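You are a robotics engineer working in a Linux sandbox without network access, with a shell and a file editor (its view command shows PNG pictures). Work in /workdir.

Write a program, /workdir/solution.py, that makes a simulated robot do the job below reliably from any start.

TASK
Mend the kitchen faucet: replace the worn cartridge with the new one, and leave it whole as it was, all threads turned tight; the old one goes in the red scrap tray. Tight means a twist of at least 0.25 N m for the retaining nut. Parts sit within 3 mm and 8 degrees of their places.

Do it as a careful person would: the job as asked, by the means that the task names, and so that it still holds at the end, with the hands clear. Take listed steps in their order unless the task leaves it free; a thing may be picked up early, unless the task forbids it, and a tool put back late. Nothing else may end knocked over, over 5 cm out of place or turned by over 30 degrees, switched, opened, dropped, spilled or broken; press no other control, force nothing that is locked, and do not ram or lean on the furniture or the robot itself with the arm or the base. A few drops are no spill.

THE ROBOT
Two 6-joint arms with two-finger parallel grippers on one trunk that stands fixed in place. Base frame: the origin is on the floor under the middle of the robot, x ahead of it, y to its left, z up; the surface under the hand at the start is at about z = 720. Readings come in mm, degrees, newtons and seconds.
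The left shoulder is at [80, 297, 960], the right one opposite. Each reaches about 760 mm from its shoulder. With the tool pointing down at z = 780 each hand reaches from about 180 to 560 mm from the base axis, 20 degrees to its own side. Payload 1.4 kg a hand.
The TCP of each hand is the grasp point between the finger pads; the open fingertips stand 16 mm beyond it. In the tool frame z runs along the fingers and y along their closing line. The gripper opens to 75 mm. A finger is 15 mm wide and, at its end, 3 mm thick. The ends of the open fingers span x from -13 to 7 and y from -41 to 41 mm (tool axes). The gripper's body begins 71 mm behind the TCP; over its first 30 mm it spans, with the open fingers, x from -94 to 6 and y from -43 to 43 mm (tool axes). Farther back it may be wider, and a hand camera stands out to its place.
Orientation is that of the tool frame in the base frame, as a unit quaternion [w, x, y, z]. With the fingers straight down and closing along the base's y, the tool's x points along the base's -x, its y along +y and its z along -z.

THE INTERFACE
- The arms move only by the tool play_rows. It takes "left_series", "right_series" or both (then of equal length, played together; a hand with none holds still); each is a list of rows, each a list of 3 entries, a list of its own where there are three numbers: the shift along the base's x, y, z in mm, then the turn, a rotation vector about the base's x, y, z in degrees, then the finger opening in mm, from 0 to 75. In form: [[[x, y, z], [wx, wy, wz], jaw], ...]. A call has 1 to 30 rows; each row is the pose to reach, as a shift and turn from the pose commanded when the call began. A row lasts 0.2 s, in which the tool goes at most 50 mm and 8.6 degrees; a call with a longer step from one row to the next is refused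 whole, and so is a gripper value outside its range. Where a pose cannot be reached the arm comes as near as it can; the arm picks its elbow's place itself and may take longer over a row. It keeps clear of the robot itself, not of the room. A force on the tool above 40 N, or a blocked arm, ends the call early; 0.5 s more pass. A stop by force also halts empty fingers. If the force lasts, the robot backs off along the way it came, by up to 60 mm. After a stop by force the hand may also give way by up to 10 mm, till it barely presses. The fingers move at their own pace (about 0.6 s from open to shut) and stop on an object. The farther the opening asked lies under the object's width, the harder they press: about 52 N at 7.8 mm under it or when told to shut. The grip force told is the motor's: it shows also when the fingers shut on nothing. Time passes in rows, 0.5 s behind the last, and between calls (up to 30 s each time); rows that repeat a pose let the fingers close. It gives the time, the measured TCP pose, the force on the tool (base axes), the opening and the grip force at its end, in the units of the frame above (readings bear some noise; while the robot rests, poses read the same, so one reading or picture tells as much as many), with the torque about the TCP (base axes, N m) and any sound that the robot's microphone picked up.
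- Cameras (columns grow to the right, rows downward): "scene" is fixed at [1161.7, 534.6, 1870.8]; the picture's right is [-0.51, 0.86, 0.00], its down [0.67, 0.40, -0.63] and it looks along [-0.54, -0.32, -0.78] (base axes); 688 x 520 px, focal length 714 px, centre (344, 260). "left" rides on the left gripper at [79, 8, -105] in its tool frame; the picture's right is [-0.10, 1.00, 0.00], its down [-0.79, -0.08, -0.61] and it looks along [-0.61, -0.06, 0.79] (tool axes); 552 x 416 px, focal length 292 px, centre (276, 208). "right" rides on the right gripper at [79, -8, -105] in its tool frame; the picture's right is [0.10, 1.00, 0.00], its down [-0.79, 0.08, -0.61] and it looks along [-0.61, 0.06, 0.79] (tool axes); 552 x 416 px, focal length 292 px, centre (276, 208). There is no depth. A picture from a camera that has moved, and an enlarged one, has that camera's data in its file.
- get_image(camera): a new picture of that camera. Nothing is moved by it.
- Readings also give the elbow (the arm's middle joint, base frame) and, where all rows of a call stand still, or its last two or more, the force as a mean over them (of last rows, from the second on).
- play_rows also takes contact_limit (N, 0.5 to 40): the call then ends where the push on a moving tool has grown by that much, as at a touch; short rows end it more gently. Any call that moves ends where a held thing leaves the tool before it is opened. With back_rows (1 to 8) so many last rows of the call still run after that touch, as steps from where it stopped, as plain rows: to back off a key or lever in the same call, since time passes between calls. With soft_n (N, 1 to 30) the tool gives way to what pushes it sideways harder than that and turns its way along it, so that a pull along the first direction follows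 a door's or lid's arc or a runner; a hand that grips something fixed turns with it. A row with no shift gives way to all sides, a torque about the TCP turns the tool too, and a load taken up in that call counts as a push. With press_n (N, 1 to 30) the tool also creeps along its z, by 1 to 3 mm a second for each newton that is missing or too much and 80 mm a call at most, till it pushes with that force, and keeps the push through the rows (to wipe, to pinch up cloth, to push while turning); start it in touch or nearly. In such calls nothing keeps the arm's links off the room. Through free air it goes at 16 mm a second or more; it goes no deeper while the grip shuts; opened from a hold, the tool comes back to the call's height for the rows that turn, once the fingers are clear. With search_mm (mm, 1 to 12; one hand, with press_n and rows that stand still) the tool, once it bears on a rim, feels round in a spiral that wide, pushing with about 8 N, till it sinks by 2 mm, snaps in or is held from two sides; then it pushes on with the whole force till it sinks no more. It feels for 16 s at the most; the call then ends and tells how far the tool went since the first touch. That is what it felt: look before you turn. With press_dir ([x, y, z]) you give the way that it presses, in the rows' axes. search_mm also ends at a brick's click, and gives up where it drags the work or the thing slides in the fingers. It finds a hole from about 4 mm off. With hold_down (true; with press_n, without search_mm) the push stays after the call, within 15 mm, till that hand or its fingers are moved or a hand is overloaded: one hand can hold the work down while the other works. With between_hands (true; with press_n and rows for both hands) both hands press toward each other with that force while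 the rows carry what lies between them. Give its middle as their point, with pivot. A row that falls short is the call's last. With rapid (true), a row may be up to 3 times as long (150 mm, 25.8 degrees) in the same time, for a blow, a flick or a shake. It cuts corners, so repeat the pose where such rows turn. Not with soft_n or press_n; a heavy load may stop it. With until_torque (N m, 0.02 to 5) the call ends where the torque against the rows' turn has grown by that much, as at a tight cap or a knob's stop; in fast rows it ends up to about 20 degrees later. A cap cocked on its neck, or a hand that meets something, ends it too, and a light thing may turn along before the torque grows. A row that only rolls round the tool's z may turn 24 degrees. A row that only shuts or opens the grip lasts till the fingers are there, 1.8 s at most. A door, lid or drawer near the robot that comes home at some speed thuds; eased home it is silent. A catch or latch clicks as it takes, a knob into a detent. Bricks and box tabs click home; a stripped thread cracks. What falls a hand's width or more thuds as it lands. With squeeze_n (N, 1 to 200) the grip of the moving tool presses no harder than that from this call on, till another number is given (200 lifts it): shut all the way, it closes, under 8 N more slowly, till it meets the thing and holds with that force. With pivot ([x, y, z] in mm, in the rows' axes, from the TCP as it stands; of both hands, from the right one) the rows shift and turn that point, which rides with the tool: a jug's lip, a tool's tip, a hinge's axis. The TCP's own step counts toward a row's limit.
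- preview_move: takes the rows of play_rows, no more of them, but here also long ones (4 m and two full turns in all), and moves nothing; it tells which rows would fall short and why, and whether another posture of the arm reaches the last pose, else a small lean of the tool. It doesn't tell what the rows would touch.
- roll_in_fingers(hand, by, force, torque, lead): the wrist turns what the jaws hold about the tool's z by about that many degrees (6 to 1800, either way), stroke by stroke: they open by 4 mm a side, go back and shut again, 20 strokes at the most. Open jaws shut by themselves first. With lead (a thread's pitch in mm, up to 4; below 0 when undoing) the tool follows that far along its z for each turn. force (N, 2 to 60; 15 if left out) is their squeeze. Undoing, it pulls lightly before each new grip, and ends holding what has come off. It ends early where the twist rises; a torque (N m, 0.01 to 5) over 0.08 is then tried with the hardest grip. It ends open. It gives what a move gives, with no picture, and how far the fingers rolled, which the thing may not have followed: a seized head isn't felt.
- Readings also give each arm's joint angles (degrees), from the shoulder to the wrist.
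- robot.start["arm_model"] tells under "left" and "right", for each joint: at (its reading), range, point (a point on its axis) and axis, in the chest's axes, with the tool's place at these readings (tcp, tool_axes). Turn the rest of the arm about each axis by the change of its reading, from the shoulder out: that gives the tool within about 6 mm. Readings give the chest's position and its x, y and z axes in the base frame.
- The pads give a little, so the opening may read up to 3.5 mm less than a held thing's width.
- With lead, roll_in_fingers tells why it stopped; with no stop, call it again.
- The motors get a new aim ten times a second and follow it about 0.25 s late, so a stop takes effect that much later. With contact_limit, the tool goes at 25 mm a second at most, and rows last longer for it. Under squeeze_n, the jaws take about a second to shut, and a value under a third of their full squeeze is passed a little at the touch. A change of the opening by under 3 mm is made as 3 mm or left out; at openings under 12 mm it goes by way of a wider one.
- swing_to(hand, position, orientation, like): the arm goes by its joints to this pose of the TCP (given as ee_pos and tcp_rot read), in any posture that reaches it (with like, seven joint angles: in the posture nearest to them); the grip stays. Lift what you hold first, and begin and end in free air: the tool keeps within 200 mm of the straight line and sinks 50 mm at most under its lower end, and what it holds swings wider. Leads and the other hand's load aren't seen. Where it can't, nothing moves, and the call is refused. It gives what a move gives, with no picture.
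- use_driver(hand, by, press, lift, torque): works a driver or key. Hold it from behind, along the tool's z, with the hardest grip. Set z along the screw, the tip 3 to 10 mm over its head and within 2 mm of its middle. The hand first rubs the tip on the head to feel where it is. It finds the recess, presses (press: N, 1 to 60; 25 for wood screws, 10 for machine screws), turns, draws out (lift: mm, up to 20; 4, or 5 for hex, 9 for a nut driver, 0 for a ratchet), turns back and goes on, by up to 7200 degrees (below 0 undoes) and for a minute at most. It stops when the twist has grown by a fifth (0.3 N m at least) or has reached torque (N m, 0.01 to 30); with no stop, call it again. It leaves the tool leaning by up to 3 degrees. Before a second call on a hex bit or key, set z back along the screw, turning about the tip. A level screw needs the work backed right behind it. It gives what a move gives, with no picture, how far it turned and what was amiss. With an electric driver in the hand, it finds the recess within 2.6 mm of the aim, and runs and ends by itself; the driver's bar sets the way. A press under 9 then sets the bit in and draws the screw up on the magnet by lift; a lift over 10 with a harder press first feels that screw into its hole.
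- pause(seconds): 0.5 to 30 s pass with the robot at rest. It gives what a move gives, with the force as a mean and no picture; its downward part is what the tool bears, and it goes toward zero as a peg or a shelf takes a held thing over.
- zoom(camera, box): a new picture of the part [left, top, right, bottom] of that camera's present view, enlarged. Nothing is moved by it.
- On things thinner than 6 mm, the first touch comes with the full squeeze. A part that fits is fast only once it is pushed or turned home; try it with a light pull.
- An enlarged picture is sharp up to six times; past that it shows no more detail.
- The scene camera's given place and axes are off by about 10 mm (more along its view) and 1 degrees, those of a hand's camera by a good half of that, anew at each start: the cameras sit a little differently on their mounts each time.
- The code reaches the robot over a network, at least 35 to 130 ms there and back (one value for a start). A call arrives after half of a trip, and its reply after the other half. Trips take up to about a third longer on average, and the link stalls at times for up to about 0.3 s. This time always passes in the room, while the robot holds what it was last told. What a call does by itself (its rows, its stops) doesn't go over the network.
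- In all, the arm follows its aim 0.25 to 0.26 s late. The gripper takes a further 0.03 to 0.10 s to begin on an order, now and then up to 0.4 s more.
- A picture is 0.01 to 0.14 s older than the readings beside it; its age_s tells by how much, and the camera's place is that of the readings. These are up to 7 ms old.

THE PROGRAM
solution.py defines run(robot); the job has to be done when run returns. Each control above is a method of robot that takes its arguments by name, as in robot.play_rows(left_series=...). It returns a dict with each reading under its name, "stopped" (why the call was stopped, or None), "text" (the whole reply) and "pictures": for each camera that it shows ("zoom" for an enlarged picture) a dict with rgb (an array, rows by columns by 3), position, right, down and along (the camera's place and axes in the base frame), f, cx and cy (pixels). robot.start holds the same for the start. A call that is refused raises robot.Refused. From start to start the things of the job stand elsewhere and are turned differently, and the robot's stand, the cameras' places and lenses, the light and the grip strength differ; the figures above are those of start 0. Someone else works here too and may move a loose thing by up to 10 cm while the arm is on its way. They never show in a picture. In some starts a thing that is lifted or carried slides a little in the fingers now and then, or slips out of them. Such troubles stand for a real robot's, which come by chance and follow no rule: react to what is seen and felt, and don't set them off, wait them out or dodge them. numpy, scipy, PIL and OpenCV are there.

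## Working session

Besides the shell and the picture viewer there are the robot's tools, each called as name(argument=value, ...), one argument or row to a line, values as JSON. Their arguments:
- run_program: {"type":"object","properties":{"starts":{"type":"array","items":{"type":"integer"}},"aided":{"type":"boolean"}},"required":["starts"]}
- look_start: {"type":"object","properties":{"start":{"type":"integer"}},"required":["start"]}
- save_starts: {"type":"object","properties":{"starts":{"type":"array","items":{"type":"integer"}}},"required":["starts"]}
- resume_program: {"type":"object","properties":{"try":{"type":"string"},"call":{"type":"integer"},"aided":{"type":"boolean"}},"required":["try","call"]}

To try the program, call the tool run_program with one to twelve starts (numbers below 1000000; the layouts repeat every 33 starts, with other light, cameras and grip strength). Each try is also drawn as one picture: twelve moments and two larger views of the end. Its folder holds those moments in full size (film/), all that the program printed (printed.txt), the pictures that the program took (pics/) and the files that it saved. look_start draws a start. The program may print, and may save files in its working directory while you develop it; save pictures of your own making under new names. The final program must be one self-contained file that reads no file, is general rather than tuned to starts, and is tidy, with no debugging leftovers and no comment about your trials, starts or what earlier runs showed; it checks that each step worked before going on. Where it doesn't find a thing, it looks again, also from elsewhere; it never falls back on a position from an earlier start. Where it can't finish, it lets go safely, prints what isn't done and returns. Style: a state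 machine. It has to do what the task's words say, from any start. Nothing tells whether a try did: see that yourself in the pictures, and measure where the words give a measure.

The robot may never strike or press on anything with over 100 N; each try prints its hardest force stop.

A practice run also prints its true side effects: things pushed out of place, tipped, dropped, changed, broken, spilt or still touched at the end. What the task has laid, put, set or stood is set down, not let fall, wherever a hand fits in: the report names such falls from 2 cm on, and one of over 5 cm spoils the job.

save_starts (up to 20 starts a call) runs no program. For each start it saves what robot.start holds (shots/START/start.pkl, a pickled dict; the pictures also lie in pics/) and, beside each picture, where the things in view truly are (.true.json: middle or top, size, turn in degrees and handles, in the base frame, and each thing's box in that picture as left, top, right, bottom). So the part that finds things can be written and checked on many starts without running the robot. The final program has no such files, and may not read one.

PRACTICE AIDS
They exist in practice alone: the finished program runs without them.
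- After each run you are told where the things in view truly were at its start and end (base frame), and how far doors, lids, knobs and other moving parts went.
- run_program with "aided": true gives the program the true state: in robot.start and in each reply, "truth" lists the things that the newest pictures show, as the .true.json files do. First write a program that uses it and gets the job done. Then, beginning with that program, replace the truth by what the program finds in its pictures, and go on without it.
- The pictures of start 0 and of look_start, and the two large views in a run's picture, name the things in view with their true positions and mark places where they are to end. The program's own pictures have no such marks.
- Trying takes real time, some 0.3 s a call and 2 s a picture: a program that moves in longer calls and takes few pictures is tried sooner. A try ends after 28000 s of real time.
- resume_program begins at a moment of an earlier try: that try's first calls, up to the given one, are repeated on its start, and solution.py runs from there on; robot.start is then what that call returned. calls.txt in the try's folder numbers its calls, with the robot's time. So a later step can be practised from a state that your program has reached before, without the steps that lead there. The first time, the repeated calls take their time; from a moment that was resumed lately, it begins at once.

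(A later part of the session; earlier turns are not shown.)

```bash
cd /workdir; cat src/d_view.py src/e_track.py
```

```text
# ---------------------------------------------------------------- pictures

class View:
    """A picture from the hand's camera, with the true poses of tool and camera."""

    def __init__(self, picture, model, joints, gap):
        self.rgb = np.asarray(picture["rgb"], np.float32)
        self.smooth, self.fields = cv2.GaussianBlur(self.rgb, (0, 0), 0.7), {}
        self.focal, self.centre = picture["f"], np.array([picture["cx"], picture["cy"]], float)
        self.joints, self.gap = joints, gap
        self.reading = camera_reading(picture) @ inv(model.read_mount)
        self.place(model)

    def place(self, model):
        self.tool = model.corrected(self.joints, self.reading)
        self.camera = self.tool @ model.mount()

    @property
    def eye(self):
        return self.camera[:3, 3]

    def pixels(self, points):
        seen = apply(inv(self.camera), points)
        return seen[..., :2] / np.maximum(seen[..., 2:], 1) * self.focal + self.centre

    def on_plane(self, pixels, height):
        flat = (np.asarray(pixels, float) - self.centre) / self.focal
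        rays = np.concatenate([flat, np.ones_like(flat[..., :1])], -1) @ self.camera[:3, :3].T
        return self.eye + rays * (height - self.eye[2]) / np.minimum(rays[..., 2:], -1e-3)

    def frames(self, points):
        pixels = self.pixels(points)
        return ((pixels > 3) & (pixels < np.array(self.rgb.shape[1::-1]) - 3)).all(-1)

    def shows(self, points):
        """Which points lie in the picture and not behind the hand."""
        inside = self.frames(points)
        eye, ends = apply(inv(self.tool), self.eye), apply(inv(self.tool), points)
        rays = ends - eye
        for distance in np.arange(85.0, 175.0, 3.0):
            x, y, z = np.moveaxis(eye + rays * np.minimum(1, distance / norm(rays, axis=-1, keepdims=True)), -1, 0)
            back, out = FINGERTIP[2] + 1 - z, abs(y) - self.gap / 2
            finger = (back > 0) & (out > -0.5) & (out < 6 + 0.45 * back) & (x < 11) & (x > -7 - 0.9 * back)
            inside &= ~(finger | (z < -62) & (x < 15))
        return inside

    def edge_field(self, blur):
        """For each pixel, three numbers that tell how clear an edge lies there, and which way."""
        if blur not in self.fields:
            image = cv2.GaussianBlur(self.rgb, (0, 0), blur)
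            x, y = (cv2.Sobel(image, -1, *order, scale=blur / 8) for order in ((1, 0), (0, 1)))
            xx, yy, xy = (x * x).sum(2), (y * y).sum(2), (x * y).sum(2)
            scale = 1 / (xx + yy + 9)
            self.fields[blur] = -1.5 * (xx + yy) * scale, 2.5 * (xx - yy) * scale, 5 * xy * scale
        return self.fields[blur]

    def colours(self, points, image=None):
        """Colours at an array of points with two or three dimensions."""
        pixels = (self.pixels(points) - 0.5).astype(np.float32)
        grid = pixels if pixels.ndim == 3 else pixels[None]
        found = cv2.remap(self.rgb if image is None else image, grid, None, cv2.INTER_LINEAR,
                          borderMode=cv2.BORDER_REPLICATE)
        return found if pixels.ndim == 3 else found[0]


def level_grid(middle, half, step):
    line = np.arange(-half, half + step / 2, step)
    x, y = np.meshgrid(line, line, indexing="ij")
    return np.stack([x, y, 0 * x], -1) + middle


def is_wood(rgb):
    r, g, b = np.moveaxis(rgb + 1, -1, 0)
    return (r > 90) & (g > 0.68 * r) & (g < 1.02 * r) & (b < 0.85 * g)


def is_red(rgb):
    r, g, b = np.moveaxis(rgb + 3, -1, 0)
    return (r > 40) & (r > 1.85 * g) & (b > 0.7 * g)


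def is_blue(rgb):
    r, g, b = np.moveaxis(rgb + 3, -1, 0)
    return (b > 40) & (b > 2 * r) & (b > 1.4 * g)


def is_pale(rgb):
    r, g, b = np.moveaxis(rgb + 3, -1, 0)
    return (g > 70) & (r < 1.22 * b) & (b < 1.5 * r)


def is_brass(rgb):
    r, g, b = np.moveaxis(rgb + 3, -1, 0)
    return (r > 50) & (b < 0.56 * g) & (g < 1.05 * r)


def is_olive(rgb):
    r, g, b = np.moveaxis(rgb + 3, -1, 0)
    return (r < 150) & (g > 0.74 * r) & (b < 0.8 * g)


def bare_table(view, grid, slack=1.0):
    """Which points of a grid show the table's own colour, taken as the commonest near the faucet."""
    shown, logs = view.shows(grid), np.log(view.colours(grid, view.smooth) + 4)
    near = shown & (norm(grid, axis=-1) < 220) & (norm(grid, axis=-1) > 85)
    if near.sum() < 100:
        return np.zeros_like(shown)
    r, g, b = np.moveaxis(logs - np.median(logs[near], 0), -1, 0) / slack
    return shown & (abs(r - g) < 0.11) & (abs(b - g) < 0.15) & (g > -0.8) & (g < 0.25)


def find_fingertips(views, model):
    """The fingertips' places in the tool's frame, and their bearings from the camera.

    The fingers are what stays dark and colourless in all the views.
    """
    places = FINGERTIP + np.array([[0, side * (views[0].gap / 2 + 1.5), 0] for side in (-1, 1)])
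    bearings = []
    for tip in apply(inv(model.mount()), places):
        grid = level_grid([*(tip[:2] / tip[2]), 1], 0.08, 0.001)
        patches = [np.where(view.frames(rays := apply(view.camera, 100 * grid)), view.colours(rays) @ [1, 0, -1], -50)
                   for view in views]
        warmth = cv2.GaussianBlur(np.minimum(np.max(patches, 0), 60), (0, 0), 1.5)
        labels, _ = ndimage.label(warmth < 32)
        finger = grid[labels == np.bincount(labels[:, -1], minlength=2)[1:].argmax() + 1]
        end = finger[finger[:, 1] < finger[:, 1].min(initial=1) + 0.008]
        if not 20 < len(end) < 300:
            return None
        bearings.append([end[:, 0].mean(), end[:, 1].min()])
    return places, np.array(bearings)


def find_board_holes(view, middle, within):
    """Places and pixels of the board's holes, if its middle lies within so far of a point."""
    step, light = 0.8, view.rgb[..., 0] + view.rgb[..., 1] + 8
    grid = level_grid([*middle[:2], BOARD_TOP], within + 70, step)
    plan = np.log(view.colours(grid, light))
    radius = norm(level_grid([0, 0, 0], 7.2, step), axis=2)
    depth = (cv2.erode(plan, ((radius > 5.2) & (radius < 6.6)).astype(np.uint8))
             - cv2.dilate(plan, (radius < 2).astype(np.uint8)))
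    depth = cv2.GaussianBlur(depth, (0, 0), 1)
    peaks = grid[(depth == ndimage.maximum_filter(depth, 9)) & (depth > 0.25)]
    patch = level_grid([0, 0, 0], 6.6, 0.3)
    radius = norm(patch, axis=2)
    rim, spots = (radius > 5.2) & (radius < 6.5), []
    for spot in peaks:
        for _ in range(2):
            seen = view.colours(spot + patch, light)
            bright, dark = np.median(seen[rim]), np.median(seen[radius < 2])
            weight = np.clip(((bright - seen) / max(bright - dark, 1) - 0.3) / 0.4, 1e-6, 1) * (radius < 5.5)
            spot = spot + np.average(patch, (0, 1), np.repeat(weight[..., None], 3, 2))
        around = spot + 6 * along(np.arange(0, 360, 20))
        if (2.9 < 0.3 * np.sqrt(weight.sum() / np.pi) < 4.8 and is_wood(view.colours(around)).mean() > 0.9
                and view.shows(around).all()):
            spots.append(spot)
    spots, best = np.reshape(spots, (-1, 3)), (0, BOARD_HOLES[:0], np.zeros((0, 2)))
    board = level_grid([0, 0, 0], 54, 6).reshape(-1, 3)
    board = board[(norm(board, axis=1) > 44) & (abs(board[:, 1]) < 50)]
    for spot, hole in product(spots, BOARD_HOLES):
        centre = spot - hole
        away = norm((centre - middle)[:2]) / within
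        apart = norm(spots[:, None] - BOARD_HOLES - centre, axis=2)
        holes = np.flatnonzero(apart.min(0) < 18)
        top = centre + board + BOARD_TOP * UP
        shade = view.colours(top, light) / np.median(view.colours(spot + patch, light)[rim])
        wood = (is_wood(view.colours(top)) & (abs(shade - 1) < 0.2))[view.shows(top)]
        score = len(holes) - away + 2 * wood.sum() / len(board)
        if away < 1 and wood.sum() > 0.35 * len(wood) and score > best[0]:
            best = score, BOARD_HOLES[holes], view.pixels(spots[apart.argmin(0)[holes]])
    return best[1:]


# ---------------------------------------------------------------- fitting shapes to pictures

class Shape:
    """A thing's solids and sharp edges.

    tubes: (inner radius, outer radius, bottom, top) round the z axis.
    circles: (radius, x, y, z) of level edges.
    blocks: (lower corners, upper corners) of convex prisms, counter-clockwise.
    balls: (x, y, z, radius) of rounded solids, which show no edges but hide what lies behind them.
    """

    def __init__(self, tubes=(), circles=(), blocks=(), balls=()):
        self.tubes, self.balls, self.faces = tubes, balls, []
        points, tangents = [], []
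        for radius, *middle in circles:
            angles = np.linspace(0, 360, 16 + 3 * round(radius), endpoint=False)
            points.append(middle + radius * along(angles))
            tangents.append(along(angles + 90))
        for low, high in blocks:
            next_low, next_high = np.roll(low, -1, 0), np.roll(high, -1, 0)
            for start, end in zip(np.r_[low, high, low], np.r_[next_low, next_high, high]):
                count = round(np.sqrt(norm(end - start)) * 1.8)
                points.append(np.linspace(start, end, count + 2)[1:-1])
                tangents.append(np.tile(unit(end - start), (count, 1)))
            lid = np.cross(high[1] - high[0], high[2] - high[1])
            normals = unit(np.r_[np.cross(next_low - low, high - low), [lid, -lid]])
            self.faces.append((normals, (normals * np.r_[low, high[:1], low[:1]]).sum(1)))
        self.points, self.tangents = np.concatenate(points), np.concatenate(tangents)

    def edges(self, eye):
        """Points and tangents of the sharp edges and of the round walls' outlines."""
        points, tangents = [self.points], [self.tangents]
        for _, radius, bottom, top in self.tubes:
            spread = np.degrees(np.arccos(min(1.0, radius / norm(eye[:2]))))
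            heights = np.linspace(bottom, top, 2 + round((top - bottom) / 2.5))[1:-1, None] * UP
            for side in (-1, 1):
                points.append(radius * along(heading(eye) + side * spread) + heights)
                tangents.append(np.tile(UP, (len(heights), 1)))
        return np.concatenate(points), np.concatenate(tangents)

    def contains(self, points, skin=0.2):
        radii, heights = np.hypot(points[..., 0], points[..., 1]), points[..., 2]
        inside = np.zeros(heights.shape, bool)
        for inner, outer, bottom, top in self.tubes:
            inside |= (radii >= inner) & (radii < outer - skin) & (heights > bottom) & (heights < top - skin)
        for normals, offsets in self.faces:
            inside |= (points @ normals.T < offsets - skin).all(-1)
        for *middle, radius in self.balls:
            inside |= ((points - middle) ** 2).sum(-1) < radius ** 2
        return inside


class Group:
    """Several shapes, each with its pose, that act as one."""

    def __init__(self, members):
        self.members = members

    def edges(self, eye):
        found = [(shape.edges(apply(inv(frame), eye)), frame) for shape, frame in self.members]
        return (np.concatenate([apply(frame, points) for (points, _), frame in found]),
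                np.concatenate([tangents @ frame[:3, :3].T for (_, tangents), frame in found]))

    def contains(self, points):
        return np.any([shape.contains(apply(inv(frame), points)) for shape, frame in self.members], 0)


def prism(sides, half_width, bottom, top):
    corners = half_width / np.cos(np.pi / sides) * along((np.arange(sides) + 0.5) * 360 / sides)
    return corners + bottom * UP, corners + top * UP


def bar(start, end, half_width, bottom, top, rise=0.0):
    corners = np.array([[start, -half_width, 0], [end, -half_width, rise],
                        [end, half_width, rise], [start, half_width, 0]])
    return corners + bottom * UP, corners + top * UP


def visible_edges(view, shape, frame, others=()):
    """The edge points that the view shows, and the direction across each edge."""
    points, tangents = shape.edges(apply(inv(frame), view.eye))
    points, tangents = apply(frame, points), tangents @ frame[:3, :3].T
    rays = unit(view.eye - points)
    probes = points[:, None] + rays[:, None] * np.geomspace(0.8, 260, 60)[:, None]
    across = np.cross(rays, tangents)
    seen = view.shows(points) & (norm(across, axis=1) > 0.3)
    for solid, place in ((shape, frame), *others):
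        seen &= ~solid.contains(apply(inv(place), probes)).any(1)
    return points[seen], unit(across[seen])


def edge_agreement(view, points, across, blur, shifts):
    """For each shift in pixels, how well the picture's edges lie along the given ones, from 0 to 1."""
    a, b, c = view.edge_field(blur)
    pixels = view.pixels(points)
    x, y = unit(view.pixels(points + 0.1 * across) - pixels).T
    column, row = np.moveaxis((pixels + shifts[:, None]).astype(int), -1, 0)
    at = np.clip(row, 0, a.shape[0] - 1), np.clip(column, 0, a.shape[1] - 1)
    return np.maximum(a[at] + b[at] * (x * x - y * y) + c[at] * 2 * x * y, 0).mean(1)


def search(view, shape, frames, reach, level, others=()):
    """The best of some poses, shifted by up to reach mm: on the level, or else across the view."""
    best = -1.0, frames[0]
    for frame in frames:
        points, across = visible_edges(view, shape, frame, others)
        if len(points) < 20:
            continue
        points, across = points[::1 + len(points) // 160], across[::1 + len(points) // 160]
        middle = points.mean(0)
        ray = unit(middle - view.eye)
        side = unit(np.cross(ray, UP + [1e-3, 0, 0]))
        step = max(reach / 20, 0.8 * norm(middle - view.eye) / view.focal)
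        shifts = level_grid([0, 0, 0], reach, step).reshape(-1, 3)[:, :2]
        shifts = shifts @ np.array([side, np.cross(side, UP if level else ray)])
        blur = round(max(1.0, 0.7 * step * view.focal / norm(middle - view.eye)))
        scores = edge_agreement(view, points, across, blur, view.pixels(middle + shifts) - view.pixels(middle))
        if scores.max() > best[0]:
            best = scores.max(), shifted(frame, shifts[scores.argmax()])
    return best[1]


def edge_offsets(view, points, across, window):
    """How far across each edge point the picture's edge lies, and how clear it is, from 0 to 1."""
    pixel = norm(points - view.eye, axis=1).mean() / view.focal
    window = max(window, 2 * pixel)
    offsets = np.arange(-window - 2 * pixel, window + 2 * pixel, pixel / 3)
    colours = view.colours(points[:, None] + offsets[:, None] * across[:, None], view.smooth)
    slope = 3 * norm(ndimage.gaussian_filter1d(colours, 2, axis=1, order=1), axis=2)
    peaks = (slope == ndimage.maximum_filter1d(slope, 5, axis=1)) & (abs(offsets) < window)
    choice = (peaks * np.sqrt(slope) * np.exp(-1.2 * (offsets / window) ** 2)).argmax(1)
    strength = (peaks * slope)[np.arange(len(points)), choice]
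    return offsets[choice], strength ** 2 / (strength ** 2 + 16), window


def track(view, shape, frame, spread, others=(), axes=np.eye(3), window=1.8):
    """Fits a shape's pose to the picture's edges. Returns the pose and a score from 0 to 1.

    spread tells how far the pose may be off: three shifts and three turns, in the given axes.
    """
    start, change = frame, np.zeros(6)
    for share in (1, 0.8, 0.6, 0.45, 0.35, 0.3):
        points, across = visible_edges(view, shape, frame, others)
        if len(points) < 20:
            return start, 0.0
        if share == 1:
            pivot = points.mean(0)
        offsets, clear, width = edge_offsets(view, points, across, max(0.5, window * share))
        slopes = np.c_[across @ axes, np.radians(np.cross(points - pivot - axes @ change[:3], across)) @ axes]
        wanted = offsets + slopes @ change
        for _ in range(4):
            weight = clear / (1 + ((wanted - slopes @ change) / (0.3 * width)) ** 2) ** 2 / (0.7 * width) ** 2
            normal = slopes.T @ (weight[:, None] * slopes) + np.diag(np.power(spread, -2.0))
            change = np.linalg.solve(normal, slopes.T @ (weight * wanted))
        frame = pose(pivot + axes @ change[:3], turn(axes @ change[3:])) @ shifted(start, -pivot)
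    points, across = visible_edges(view, shape, frame, others)
    if len(points) < 20:
        return start, 0.0
    blur = round(max(1.0, 0.2 * view.focal / norm(pivot - view.eye)))
    return frame, edge_agreement(view, points, across, blur, np.zeros((1, 2)))[0]
```

```bash
cd /workdir; cat src/f_parts.py src/h_plan.py
```

```text
# ---------------------------------------------------------------- the faucet and its parts

SPOUT = np.array([[*reach * along(-169.0)[:2], np.interp(reach, [28, 63, 140, 165, 175], [43, 47, 83, 76, 58]), 12]
                  for reach in np.arange(34.0, 176.0, 10.0)])
BODY = Shape(tubes=[(0, 27.9, 24, 74), (18, 20.8, 74, 88)],
             circles=[(3.73, *hole) for hole in BOARD_HOLES]
             + [(38.1, 0, 0, 19), (27.7, 0, 0, 73.9), (20.7, 0, 0, 74), (20.8, 0, 0, 88), (18, 0, 0, 88)],
             blocks=[bar(-69.5, 69.5, 59.5, 0, 17.9)], balls=SPOUT)
FIXTURE = np.r_[SPOUT, [[x, y, 3, 15] for x in np.linspace(-58, 58, 7) for y in np.linspace(-48, 48, 6)]]
COLUMN = np.array([[0, 0, 46, 29], [0, 0, 66, 22]])
NECK_TOP, STEM_TOP = 115.0, 140.0
TRAY_FLOOR = 4.0
BACK_OFF = pose([0, 0, -55])


class Part:
    """A thing to be handled, and what is known of it now.

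    balls: (x, y, z, radius) of spheres that cover it.
    width, tips: its width between the fingers, and the fingertips' height over its underside.
    sides: the headings, in its own frame, from which the hand can take it.
    seat, entry: the height of its underside when it is mounted, and when it meets its close fit.
    period: the least turn that leaves it looking the same; 0 for a round part.
    rest: its pose when it is set on the table.
    """

    def __init__(self, name, shape, colour, balls, width=0, tips=0, sides=range(0, 360, 10), seat=0, entry=0,
                 period=0, rest=np.eye(4)):
        self.name, self.shape, self.colour, self.balls = name, shape, colour, np.array(balls, float)
        self.width, self.opening = width, min(width + 20, WIDE_OPEN)
        self.entry, self.period, self.rest = entry, period, rest
        self.clear = (entry if "cartridge" in name else STEM_TOP) + 13
        self.seat = upright([0, 0, seat], 90)
        self.frame = self.seat if seat else None
        self.grasps = np.array([[hand_pose([0, 0, 0], yaw, pitch) for pitch in range(0, 61, 4)] for yaw in sides])
        self.grasps[..., :2, 3] = -self.grasps[..., :2, :3] @ PAD
        self.grasps[..., 2, 3] = tips - self.grasps[..., 2, :3] @ FINGERTIP

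    @property
    def keyed(self):
        return self.period == 360

    @property
    def on_faucet(self):
        return self.frame is not None and norm(self.frame[:2, 3]) < 15

    @property
    def seated(self):
        """Whether it sits in its place, well within the 3 mm and 8 degrees that are allowed."""
        change = inv(self.seat) @ self.frame
        twist = abs(turn_vector(change[:3, :3])[2]) if self.keyed else 0
        return norm(change[:3, 3]) < 2.2 and tilt_of(change) < 5.5 and twist < 6.5

    def balls_at(self, frame):
        return np.c_[apply(frame, self.balls[:, :3]), self.balls[:, 3]]


def ring(name, colour, radius, seat):
    shape = Shape(tubes=[(12.45, radius, 0, 9)],
                  circles=[(edge, 0, 0, height) for edge in (12.45, radius) for height in (0.4, 9)])
    return Part(name, shape, colour, [[0, 0, -8, radius]], width=2 * radius, tips=2.2, seat=seat, entry=NECK_TOP)


def cartridge(name, colour):
    shape = Shape(tubes=[(0, 17.47, 1, 34), (0, 11.95, 34, 55)],
                  circles=[(17.47, 0, 0, 2), (17.47, 0, 0, 34.3), (11.95, 0, 0, 34.3), (11.95, 0, 0, 55.3)],
                  blocks=[prism(4, 5.8, 55.3, 79.8), bar(17, 20.5, 3.5, 21.5, 34)])
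    return Part(name, shape, colour, [[0, 0, 17, 21], [0, 0, 45, 13], [0, 0, 71, 9]],
                width=24, tips=38, seat=60, entry=88, period=360)


def make_parts():
    """The mounted parts from the top down, the new cartridge and the tray."""
    lever = Shape(tubes=[(0, 17.95, 0, 22), (0, 15, 22, 26)],
                  circles=[(18, 0, 0, 0), (18, 0, 0, 21.8), (15.1, 0, 0, 26)],
                  blocks=[bar(16, 89.6, 6.8, 14.2, 21.1, rise=12.5)])
    dome = Shape(tubes=[(22, 28, 0, 40), (12.5, 24, 40, 45), (12.5, 26, 36, 42)],
                 circles=[(27.8, 0, 0, 0), (24.1, 0, 0, 45), (12.3, 0, 0, 45)])
    nut = Shape(circles=[(13, 0, 0, 25)], blocks=[prism(12, 24.27, 0.5, 22), prism(12, 24.27, 22, 24.95)])
    tray = Shape(blocks=[bar(-64.5, 64.5, 49.5, 0, 35)])
    rim = [[x, y, 25, 10] for x in np.linspace(-57, 57, 9) for y in np.linspace(-42, 42, 7)
           if abs(x) == 57 or abs(y) == 42]
    new = cartridge("new cartridge", is_blue)
    new.frame = None
    return [Part("lever", lever, is_pale, [[0, 0, 8, 19]] + [[x, 0, 15 + x / 6, 8] for x in range(23, 90, 12)],
                 width=36, tips=4, sides=range(145, 216, 5), seat=121.3, entry=STEM_TOP, period=360,
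                 rest=pose([18, 0, 0], turn([0, 18.4, 0])) @ pose([-18, 0, 0])),
            Part("dome", dome, is_pale, [[0, 0, 17, 29]], width=56, tips=17, seat=74, entry=106),
            ring("limit ring", is_red, 18.9, 106),
            Part("nut", nut, is_brass, [[0, 0, 1, 25]], width=49.4, tips=6, sides=range(0, 360, 30), seat=81,
                 entry=103, period=30),
            ring("nylon ring", is_pale, 19.47, 94),
            cartridge("worn cartridge", is_olive), new, Part("scrap tray", tray, is_red, rim, period=180)]


def hand_balls(opening):
    """Spheres that cover the hand, in the tool's frame."""
    finger = np.array([[3, 1.5, 14, 2], [-4, 2, 12, 4], [-2, 2, 2, 9], [-7, 4, -10, 12], [-14, 7, -26, 16],
                       [-16, 15, -46, 20], [-45, 15, -48, 20], [-75, 15, -58, 16]]) + [0, opening / 2, 0, 0]
    rest = [[-44, 0, -100, 48], [-44, 0, -166, 60], [-44, 0, -240, 48], [86, 6, -111, 22], [40, 4, -120, 16]]
    return np.r_[finger, finger * [1, -1, 1, 1], rest]


def clearance(balls, obstacles):
    """For each set of spheres, the room to the obstacles, which reach down to the table."""
    x, y, z, radius = np.moveaxis(balls, -1, 0).astype(np.float32)
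    room = np.full(x.shape, np.inf, np.float32)
    for at_x, at_y, at_z, size in obstacles.tolist():
        aside = np.maximum(np.sqrt((x - at_x) ** 2 + (y - at_y) ** 2) - size, 0)
        room = np.minimum(room, aside ** 2 + np.maximum(z - at_z - size, 0) ** 2)
    return (np.sqrt(room) - radius).min(-1)


def placed(frames, balls):
    """The spheres at each of several poses."""
    middles = balls[:, :3] @ frames[:, :3, :3].transpose(0, 2, 1) + frames[:, None, :3, 3]
    return np.concatenate([middles, np.broadcast_to(balls[:, 3:], middles.shape[:2] + (1,))], -1)


# ---------------------------------------------------------------- choosing grasps and places

class Planner:
    """Chooses among hand poses by their effort: a sum of what makes each one awkward."""

    REGRASP = 14.0

    def __init__(self, scene):
        self.scene, self.model = scene, scene.model

    def effort(self, tools, part, on_faucet):
        """The effort of each tool pose; infinite where it is out of reach or too near to something."""
        shape, tools = tools.shape[:-2], tools.reshape(-1, 4, 4)
        balls = placed(tools, hand_balls(part.opening))
        heights = balls[..., 2] - balls[..., 3]
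        room = np.minimum(clearance(balls, self.scene.obstacles(part, not on_faucet)), heights[:, -5:].min(1) - 4)
        possible = (room > 1) & (heights.min(1) > -1) & (tools[:, 2, 2] < -0.4)
        ease = np.zeros(len(tools))
        if possible.any():
            lifted = shifted(tools[possible], UP * (65 if on_faucet else 10))
            ease[possible] = np.minimum(self.model.ease(tools[possible]), self.model.ease(lifted) + 4)
        yaw, pitch, roll = hand_angles(tools).T
        aside = wrapped(yaw - heading((tools[:, :3, 3] - self.model.shoulder).T))
        effort = ((np.maximum(25 - ease, 0) / 6) ** 2 + (np.maximum(18 - room, 0) / 4) ** 2
                  + (aside / 45) ** 2 + ((pitch - 14) / 12) ** 2 + (roll / 20) ** 2)
        return np.where(ease > 4, effort, np.inf).reshape(shape)

    def grasp(self, part, goal=None):
        """The best way to take a part, with the pose where it is to go in mind."""
        effort = self.effort(part.frame @ part.grasps, part, part.on_faucet)
        if goal is not None:
            later = self.effort(goal @ part.grasps, part, goal is part.seat)
            later = later if part.keyed and goal is part.seat else later.min(0)
            effort = effort + np.minimum(later, later.min() + self.REGRASP)
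        if not np.isfinite(effort.min()):
            raise Trouble(f"the hand cannot get at the {part.name}")
        return part.grasps[np.unravel_index(effort.argmin(), effort.shape)]

    def turned(self, goal):
        """The goal of the held part, turned to suit the hand; None if it is better taken anew."""
        part = self.scene.held
        yaws = [0] if part.keyed and goal is part.seat else range(0, 360, 10)
        frames = np.array([goal @ upright([0, 0, 0], yaw) for yaw in yaws])
        effort = self.effort(frames @ self.scene.grasp, part, goal is part.seat)
        least = self.effort(goal @ part.grasps, part, goal is part.seat).min()
        return frames[effort.argmin()] if effort.min() < least + self.REGRASP + 6 else None

    def parking(self):
        """The best pose for the held part on the bare table."""
        scene, part = self.scene, self.scene.held
        free = 4 * ndimage.distance_transform_edt(scene.bare)
        spots = scene.GRID[::4, ::4][free[::4, ::4] > part.balls[0, 3] + 12]
        yaws = np.arange(-180, 180, 20)
        frames = np.array([upright([0, 0, 0], 90 + yaw) @ part.rest for yaw in yaws] * len(spots))
        frames[:, :3, 3] += np.repeat(spots, len(yaws), 0)
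        balls = placed(frames, part.balls)
        cells = np.clip(np.round((balls[..., :2] - scene.GRID[0, 0, :2]) / 4).astype(int), 0, len(free) - 1)
        margin = (free[cells[..., 0], cells[..., 1]] - balls[..., 3]).min(1)
        room = clearance(balls * [1, 1, 0, 1], scene.obstacles(part) * [1, 1, 0, 1] + [0, 0, 1, 0])
        effort = ((np.maximum(30 - margin, 0) / 7) ** 2 + (np.maximum(30 - room, 0) / 6) ** 2
                  + np.minimum(room, 120) / 60 + part.keyed * (np.tile(yaws, len(spots)) / 25) ** 2)
        possible = (margin > 12) & (room > 12)
        effort[possible] += self.effort(frames[possible] @ scene.grasp, part, False)
        effort[~possible] = np.inf
        if not np.isfinite(effort.min(initial=np.inf)):
            raise Trouble(f"there is no place to put the {part.name}")
        return frames[effort.argmin()]

    def sweep(self, nut):
        """Poses on the nut, 10 degrees apart and counter-clockwise, that make up the best stroke."""
        bearing = heading(-self.model.shoulder)
        first = 30 * round((bearing - 90 - heading(nut.frame[:3, 0])) / 30) + heading(nut.frame[:3, 0])
        tools = np.array([upright([0, 0, nut.seat[2, 3] + 3], first + yaw) @ nut.grasps[0] for yaw in range(0, 181, 10)])
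        effort = self.effort(tools, nut, True)
        strokes = [(effort[start:start + steps + 1, pitch].max() + 60 / steps, start, steps, pitch)
                   for steps in (3, 6, 9, 12) for start in range(0, 19 - steps, 3) for pitch in range(tools.shape[1])]
        least, start, steps, pitch = min(strokes)
        if not np.isfinite(least):
            raise Trouble("the hand cannot turn the nut")
        return tools[start:start + steps + 1, pitch]
```

```bash
cd /workdir; cat src/g_scene.py
```

```text
# ---------------------------------------------------------------- keeping track of things

class Scene:
    """Knows where everything is, from the hand's pictures."""

    LOOKOUTS = np.array([[-100, 120, 0], [110, 120, 0], [120, -130, 0], [-110, -140, 0]], float)
    GRID = level_grid([0, 0, 0], 320, 4)

    def __init__(self, arm):
        self.arm, self.model = arm, arm.model
        self.parts = make_parts()
        self.held, self.grasp = None, np.eye(4)
        self.bare = np.zeros(self.GRID.shape[:2], bool)
        self.leaflet = np.zeros((0, 4))

    def others(self, *left_out):
        return [part for part in self.parts if part.frame is not None and part not in left_out]

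    def solids(self, *left_out):
        """What may hide things, as shapes with their poses."""
        return [(BODY, np.eye(4))] + [(part.shape, part.frame) for part in self.others(*left_out)
                                      if part.on_faucet or part is self.held]

    def obstacles(self, part, column=True):
        balls = [other.balls_at(other.frame) for other in self.others(part) if column or not other.on_faucet]
        return np.concatenate([FIXTURE, COLUMN if column else COLUMN[:0], self.leaflet, *balls])

    def travel(self, goal):
        """Takes the hand, and what it holds, over everything to the goal."""
        balls = hand_balls(self.arm.opening)
        if self.held:
            balls = np.r_[balls, self.held.balls_at(inv(self.grasp)) * [1, 1, 1, 0.5]]
        ends = np.array([self.arm.tool, goal])
        balls = placed(ends, balls)
        lowest = (balls[..., 2] - balls[..., 3] - ends[:, None, 2, 3]).min()
        self.arm.travel(goal, (168 if self.parts[0].on_faucet and not self.held else 154) - lowest)

    def grip(self, part):
        """Shuts the fingers on a part, and checks by their gap that they have it."""
        self.grasp = inv(part.frame) @ self.arm.tool
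        self.arm.grip(0)
        if not -4.5 < self.arm.gap - part.width < 2.5:
            raise Trouble(f"the fingers have not got the {part.name}")
        self.held, self.arm.holding = part, part.width - 7

    def let_go(self):
        part, self.held = self.held, None
        part.frame = self.arm.tool @ inv(self.grasp)
        self.arm.play([shifted(self.arm.command, UP * (tool_reading(self.arm.reply) - self.arm.command)[2, 3])])
        self.arm.grip(part.opening)

    def check_free(self, frame):
        """Looks whether the table is still bare where the held part is to stand."""
        view = self.arm.look()
        balls = self.held.balls_at(frame)
        under = (norm(self.GRID[..., None, :2] - balls[:, :2], axis=-1) < balls[:, 3] + 6).any(-1)
        sights = self.GRID[under][:, None] + unit(view.eye - self.GRID[under])[:, None] * np.arange(20.0, 200.0, 3.0)[:, None]
        carried = self.held.balls_at(view.tool @ inv(self.grasp))
        hidden = (norm(sights[..., None, :] - carried[:, :3], axis=-1) < carried[:, 3] + 14).any((1, 2))
        taken = view.shows(self.GRID[under]) & ~hidden & ~bare_table(view, self.GRID, 2)[under]
        if taken.sum() > 12:
            self.bare[under] &= ~taken
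            raise Trouble(f"something is in the place meant for the {self.held.name}")

    def find_faucet(self):
        """Looks for the board's holes, and moves the origin there. Returns the sighting."""
        for x, y, yaw, pitch in ((400, 140, -10, 4), (400, 140, -50, 10), (350, 0, -30, 10), (380, 300, 0, 10),
                                 (450, 140, -10, 25), (300, 140, -20, -5)):
            self.arm.travel(hand_pose([x - self.model.fitted[0], y - self.model.fitted[1], 250], yaw, pitch), 250)
            view = self.arm.look()
            holes, pixels = find_board_holes(view, view.on_plane(view.centre - [0, 70], BOARD_TOP), 200)
            if len(holes) >= 2:
                self.model.fitted[:2] += (view.on_plane(pixels, BOARD_TOP) - holes).mean(0)[:2]
                self.model.guess[:2] = self.model.fitted[:2]
                return view, holes, pixels
        raise Trouble("the faucet is nowhere to be seen")

    def calibrate(self):
        """Looks at the faucet from many sides, to learn where hand and camera truly are."""
        sightings = [self.find_faucet()]
        self.model.fit(sightings)
        views = [sightings[0][0]]
        for _ in range(7):
            poses = self.model.viewpoints(50 * UP, (240, 280, 330), range(-100, 101, 20), range(-15, 40, 10))
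            apart = self.model.solve(poses)[0][:, None] - [view.joints for view in views]
            self.travel(poses[norm(apart * [1.5, 1, 1, 1.5, 1, 0.6], axis=2).min(1).argmax()])
            tips = apply(self.arm.tool, [[0, -40, 5], [0, 40, 5]])
            views.append(self.arm.look(np.r_[BOARD_HOLES, [120 * UP], tips], 12 + 25 / len(sightings)))
            holes, pixels = find_board_holes(views[-1], np.zeros(3), 45)
            if len(holes) >= 2:
                sightings.append((views[-1], holes, pixels))
                self.model.fit(sightings)
        tips = find_fingertips(views, self.model)
        self.model.fit(sightings, tips)
        marks, sightings = np.r_[BOARD_HOLES, [100 * UP]], []
        for view in views[1:]:
            frame, score = self.faucet_in(view, 5)
            if score > 0.5:
                sightings.append((view, marks, view.pixels(apply(frame, marks))))
        if len(sightings) < 4 or not tips:
            raise Trouble("the faucet could not be measured")
        self.model.fit(sightings, tips)

    def faucet_in(self, view, reach, unsure=None):
        """Where the faucet, with the parts that are surely on it, stands in a view."""
        self.model.local = np.eye(4)
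        view.place(self.model)
        if self.held:
            self.held.frame = view.tool @ inv(self.grasp)
        loose = [part for part in self.others() if part in (self.held, self.parts[0]) or part is unsure]
        faucet = Group(self.solids(*loose))
        hiding = [(part.shape, part.frame) for part in loose]
        frame = search(view, faucet, [np.eye(4)], reach, False, hiding)
        return track(view, faucet, frame, [reach / 2] * 3 + [reach / 10] * 3, hiding)

    def look_at(self, part, frame=None):
        """An enlarged picture of a part. Near the faucet, all places are set right by it."""
        frame = self.arm.tool @ inv(self.grasp) if part is self.held else part.frame if frame is None else frame
        points = apply(frame, part.shape.points[::5])
        if norm(frame[:2, 3]) > 15:
            return self.arm.look(points, 22)
        view = self.arm.look(np.r_[points, BOARD_HOLES[2:], [[0, 0, 60]], 28 * along(np.arange(0, 360, 45)) + 74 * UP], 8)
        faucet, score = self.faucet_in(view, 4, part)
        if score > 0.35:
            self.model.local = inv(faucet)
            view.place(self.model)
        return view

    def match(self, view, part, guesses, reach, level, spread, axes=np.eye(3)):
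        """The pose near one of the guesses that suits the picture best, and its score."""
        others = self.solids(part)
        frame = search(view, part.shape, guesses, reach, level, others)
        frame, score = track(view, part.shape, frame, spread, others, axes)
        shown, expected = (len(visible_edges(view, part.shape, at, others)[0]) for at in (frame, guesses[0]))
        return frame, score * min(1.0, 1.2 * shown / max(expected, 1))

    def key_found(self, view, part, frame):
        """Turns a cartridge's pose by quarters, so that its key lies where the picture shows it."""
        if "cartridge" not in part.name:
            return frame
        probes = np.array([[[19, 0, 0], [17.5, 9, 0], [17.5, -9, 0]] + height * UP for height in (26, 30, 33.5)])
        frames, signs = [frame @ upright([0, 0, 0], yaw) for yaw in range(0, 360, 90)], []
        for turned in frames:
            points = apply(turned, probes)
            sights = points[:, 0, None] + unit(view.eye - points[:, :1]) * np.arange(7.0, 70.0, 2.0)[:, None]
            seen = view.shows(points).all(1) & ~part.shape.contains(apply(inv(turned), sights)).any(1)
            pale = is_pale(view.colours(points, view.smooth))
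            signs.append(((pale[:, 0] & ~pale[:, 1:].all(1)) * 1.0 - ~pale[:, 0]) @ seen)
        return frames[np.argmax(signs)]

    def see_held(self):
        """Measures how the held part lies in the fingers."""
        part = self.held
        view = self.look_at(part)
        frame = view.tool @ inv(self.grasp)
        axes = turn([0, 0, hand_angles(view.tool)[0]])
        spread = [1.5, 0.7, 1.5, 0.7, 2.5, 2.5 if part.period else 0.01]
        best = self.match(view, part, [frame], 2.5, False, spread, axes)
        if best[1] < 0.55:
            pivot = view.tool @ pose([0, 0, 8])
            guesses = [pivot @ pose(rotation=turn([0, tip, 0])) @ inv(pivot) @ frame @ upright([0, 0, 0], yaw)
                       for tip in sorted(range(-24, 25, 4), key=abs) for yaw in ((0, -10, 10) if part.period else (0,))]
            guess = self.match(view, part, guesses, 12, False, np.multiply(spread, 3), axes)[0]
            best = max(best, self.match(view, part, [guess], 1, False, spread, axes), key=lambda fit: fit[1])
        if best[1] < 0.4:
            raise Trouble(f"the {part.name} cannot be made out in the fingers")
        part.frame, self.grasp = best[0], inv(best[0]) @ view.tool
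        return view

    def see(self, part):
        """Measures the pose of a part that stands about where it was last seen."""
        view = self.look_at(part)
        twists = sorted(range(-12, 13, 3), key=abs) if part.period else [0]
        guesses = [part.frame @ upright([0, 0, 0], twist) for twist in twists]
        twist = 3 if part.period else 0.01
        if part.on_faucet:
            guesses = [shifted(guess, UP * rise) for guess in guesses for rise in (0, -2, 2, 4.5)]
            best = self.match(view, part, guesses, 2, True, [0.7, 0.7, 1.5, 2, 2, twist])
        else:
            best = self.match(view, part, guesses, 14, True, [2, 2, 1.5, 0.7, 0.7, twist])
        if best[1] < 0.5:
            raise Trouble(f"the {part.name} is not where it was")
        part.frame = self.key_found(view, part, best[0])
        return view

    def spot(self, views, part):
        """Searches whole pictures for a loose part. Returns whether it was found."""
        grid, best = self.GRID + UP * max(part.balls[0, 2], 6), (None, 0.0)
        table = ndimage.binary_fill_holes(ndimage.binary_dilation(self.bare, iterations=5))
        for view in views:
            cover = ndimage.uniform_filter((part.colour(view.colours(grid)) & view.shows(grid)) * 1.0,
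                                           9 if part.width else 25)
            taken = []
            for seed in self.GRID[(cover == ndimage.maximum_filter(cover, 9)) & (cover > 0.2) & table]:
                if any(norm(seed - other) < 25 for other in taken):
                    continue
                taken.append(seed)
                guesses = [upright(seed, yaw) @ part.rest for yaw in range(0, max(part.period, 1), 10)]
                fit = self.match(view, part, guesses, 25, True, [4, 4, 2, 0.7, 0.7, 4 if part.period else 0.01])
                best = max(best, (self.key_found(view, part, fit[0]), fit[1]), key=lambda fit: fit[1])
        if best[1] > 0.5:
            part.frame = best[0]
        return best[1] > 0.5

    def overlook(self, target, yaws=(0, -20, 20, -40)):
        """A whole picture of the table round the target."""
        self.model.local = np.eye(4)
        poses = self.model.viewpoints(target, (330, 300, 380, 440), yaws, (0, 10, -10, 20, 30, 40))
        if not len(poses):
            raise Trouble("a place cannot be looked at")
        self.travel(poses[0])
        return self.arm.look()

    def survey(self):
        """Maps the bare table and the leaflet, and finds the tray and the new cartridge."""
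        views = [self.overlook(target) for target in self.LOOKOUTS]
        self.bare = np.any([bare_table(view, self.GRID) for view in views], 0)
        pale = np.any([is_pale(view.colours(self.GRID)) & view.shows(self.GRID) for view in views], 0)
        paper = (ndimage.uniform_filter(pale * 1.0, 9) > 0.4) & ~self.bare & (norm(self.GRID, axis=2) > 120)
        depth = 4 * ndimage.distance_transform_edt(ndimage.binary_opening(paper, np.ones((9, 9))))[::3, ::3]
        self.leaflet = np.c_[self.GRID[::3, ::3][depth > 0, :2], np.minimum(2.75 * depth[depth > 0], 265) - 25,
                             np.full((depth > 0).sum(), 6)]
        for part in self.parts[-2:]:
            if not self.spot(views, part):
                self.find(part)

    def find(self, part):
        """Looks for a loose part, first where it was last seen and then from elsewhere."""
        last = np.zeros(3) if part.frame is None else part.frame[:3, 3] * [1, 1, 0]
        targets = [last, *sorted(self.LOOKOUTS, key=lambda target: norm(target - last))]
        for yaws, target in product(((0, -20, 20, -40), (-60, 50, -40, 30)), targets):
            if self.spot([self.overlook(target, yaws)], part):
                return
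        raise Trouble(f"the {part.name} is nowhere to be seen")
```

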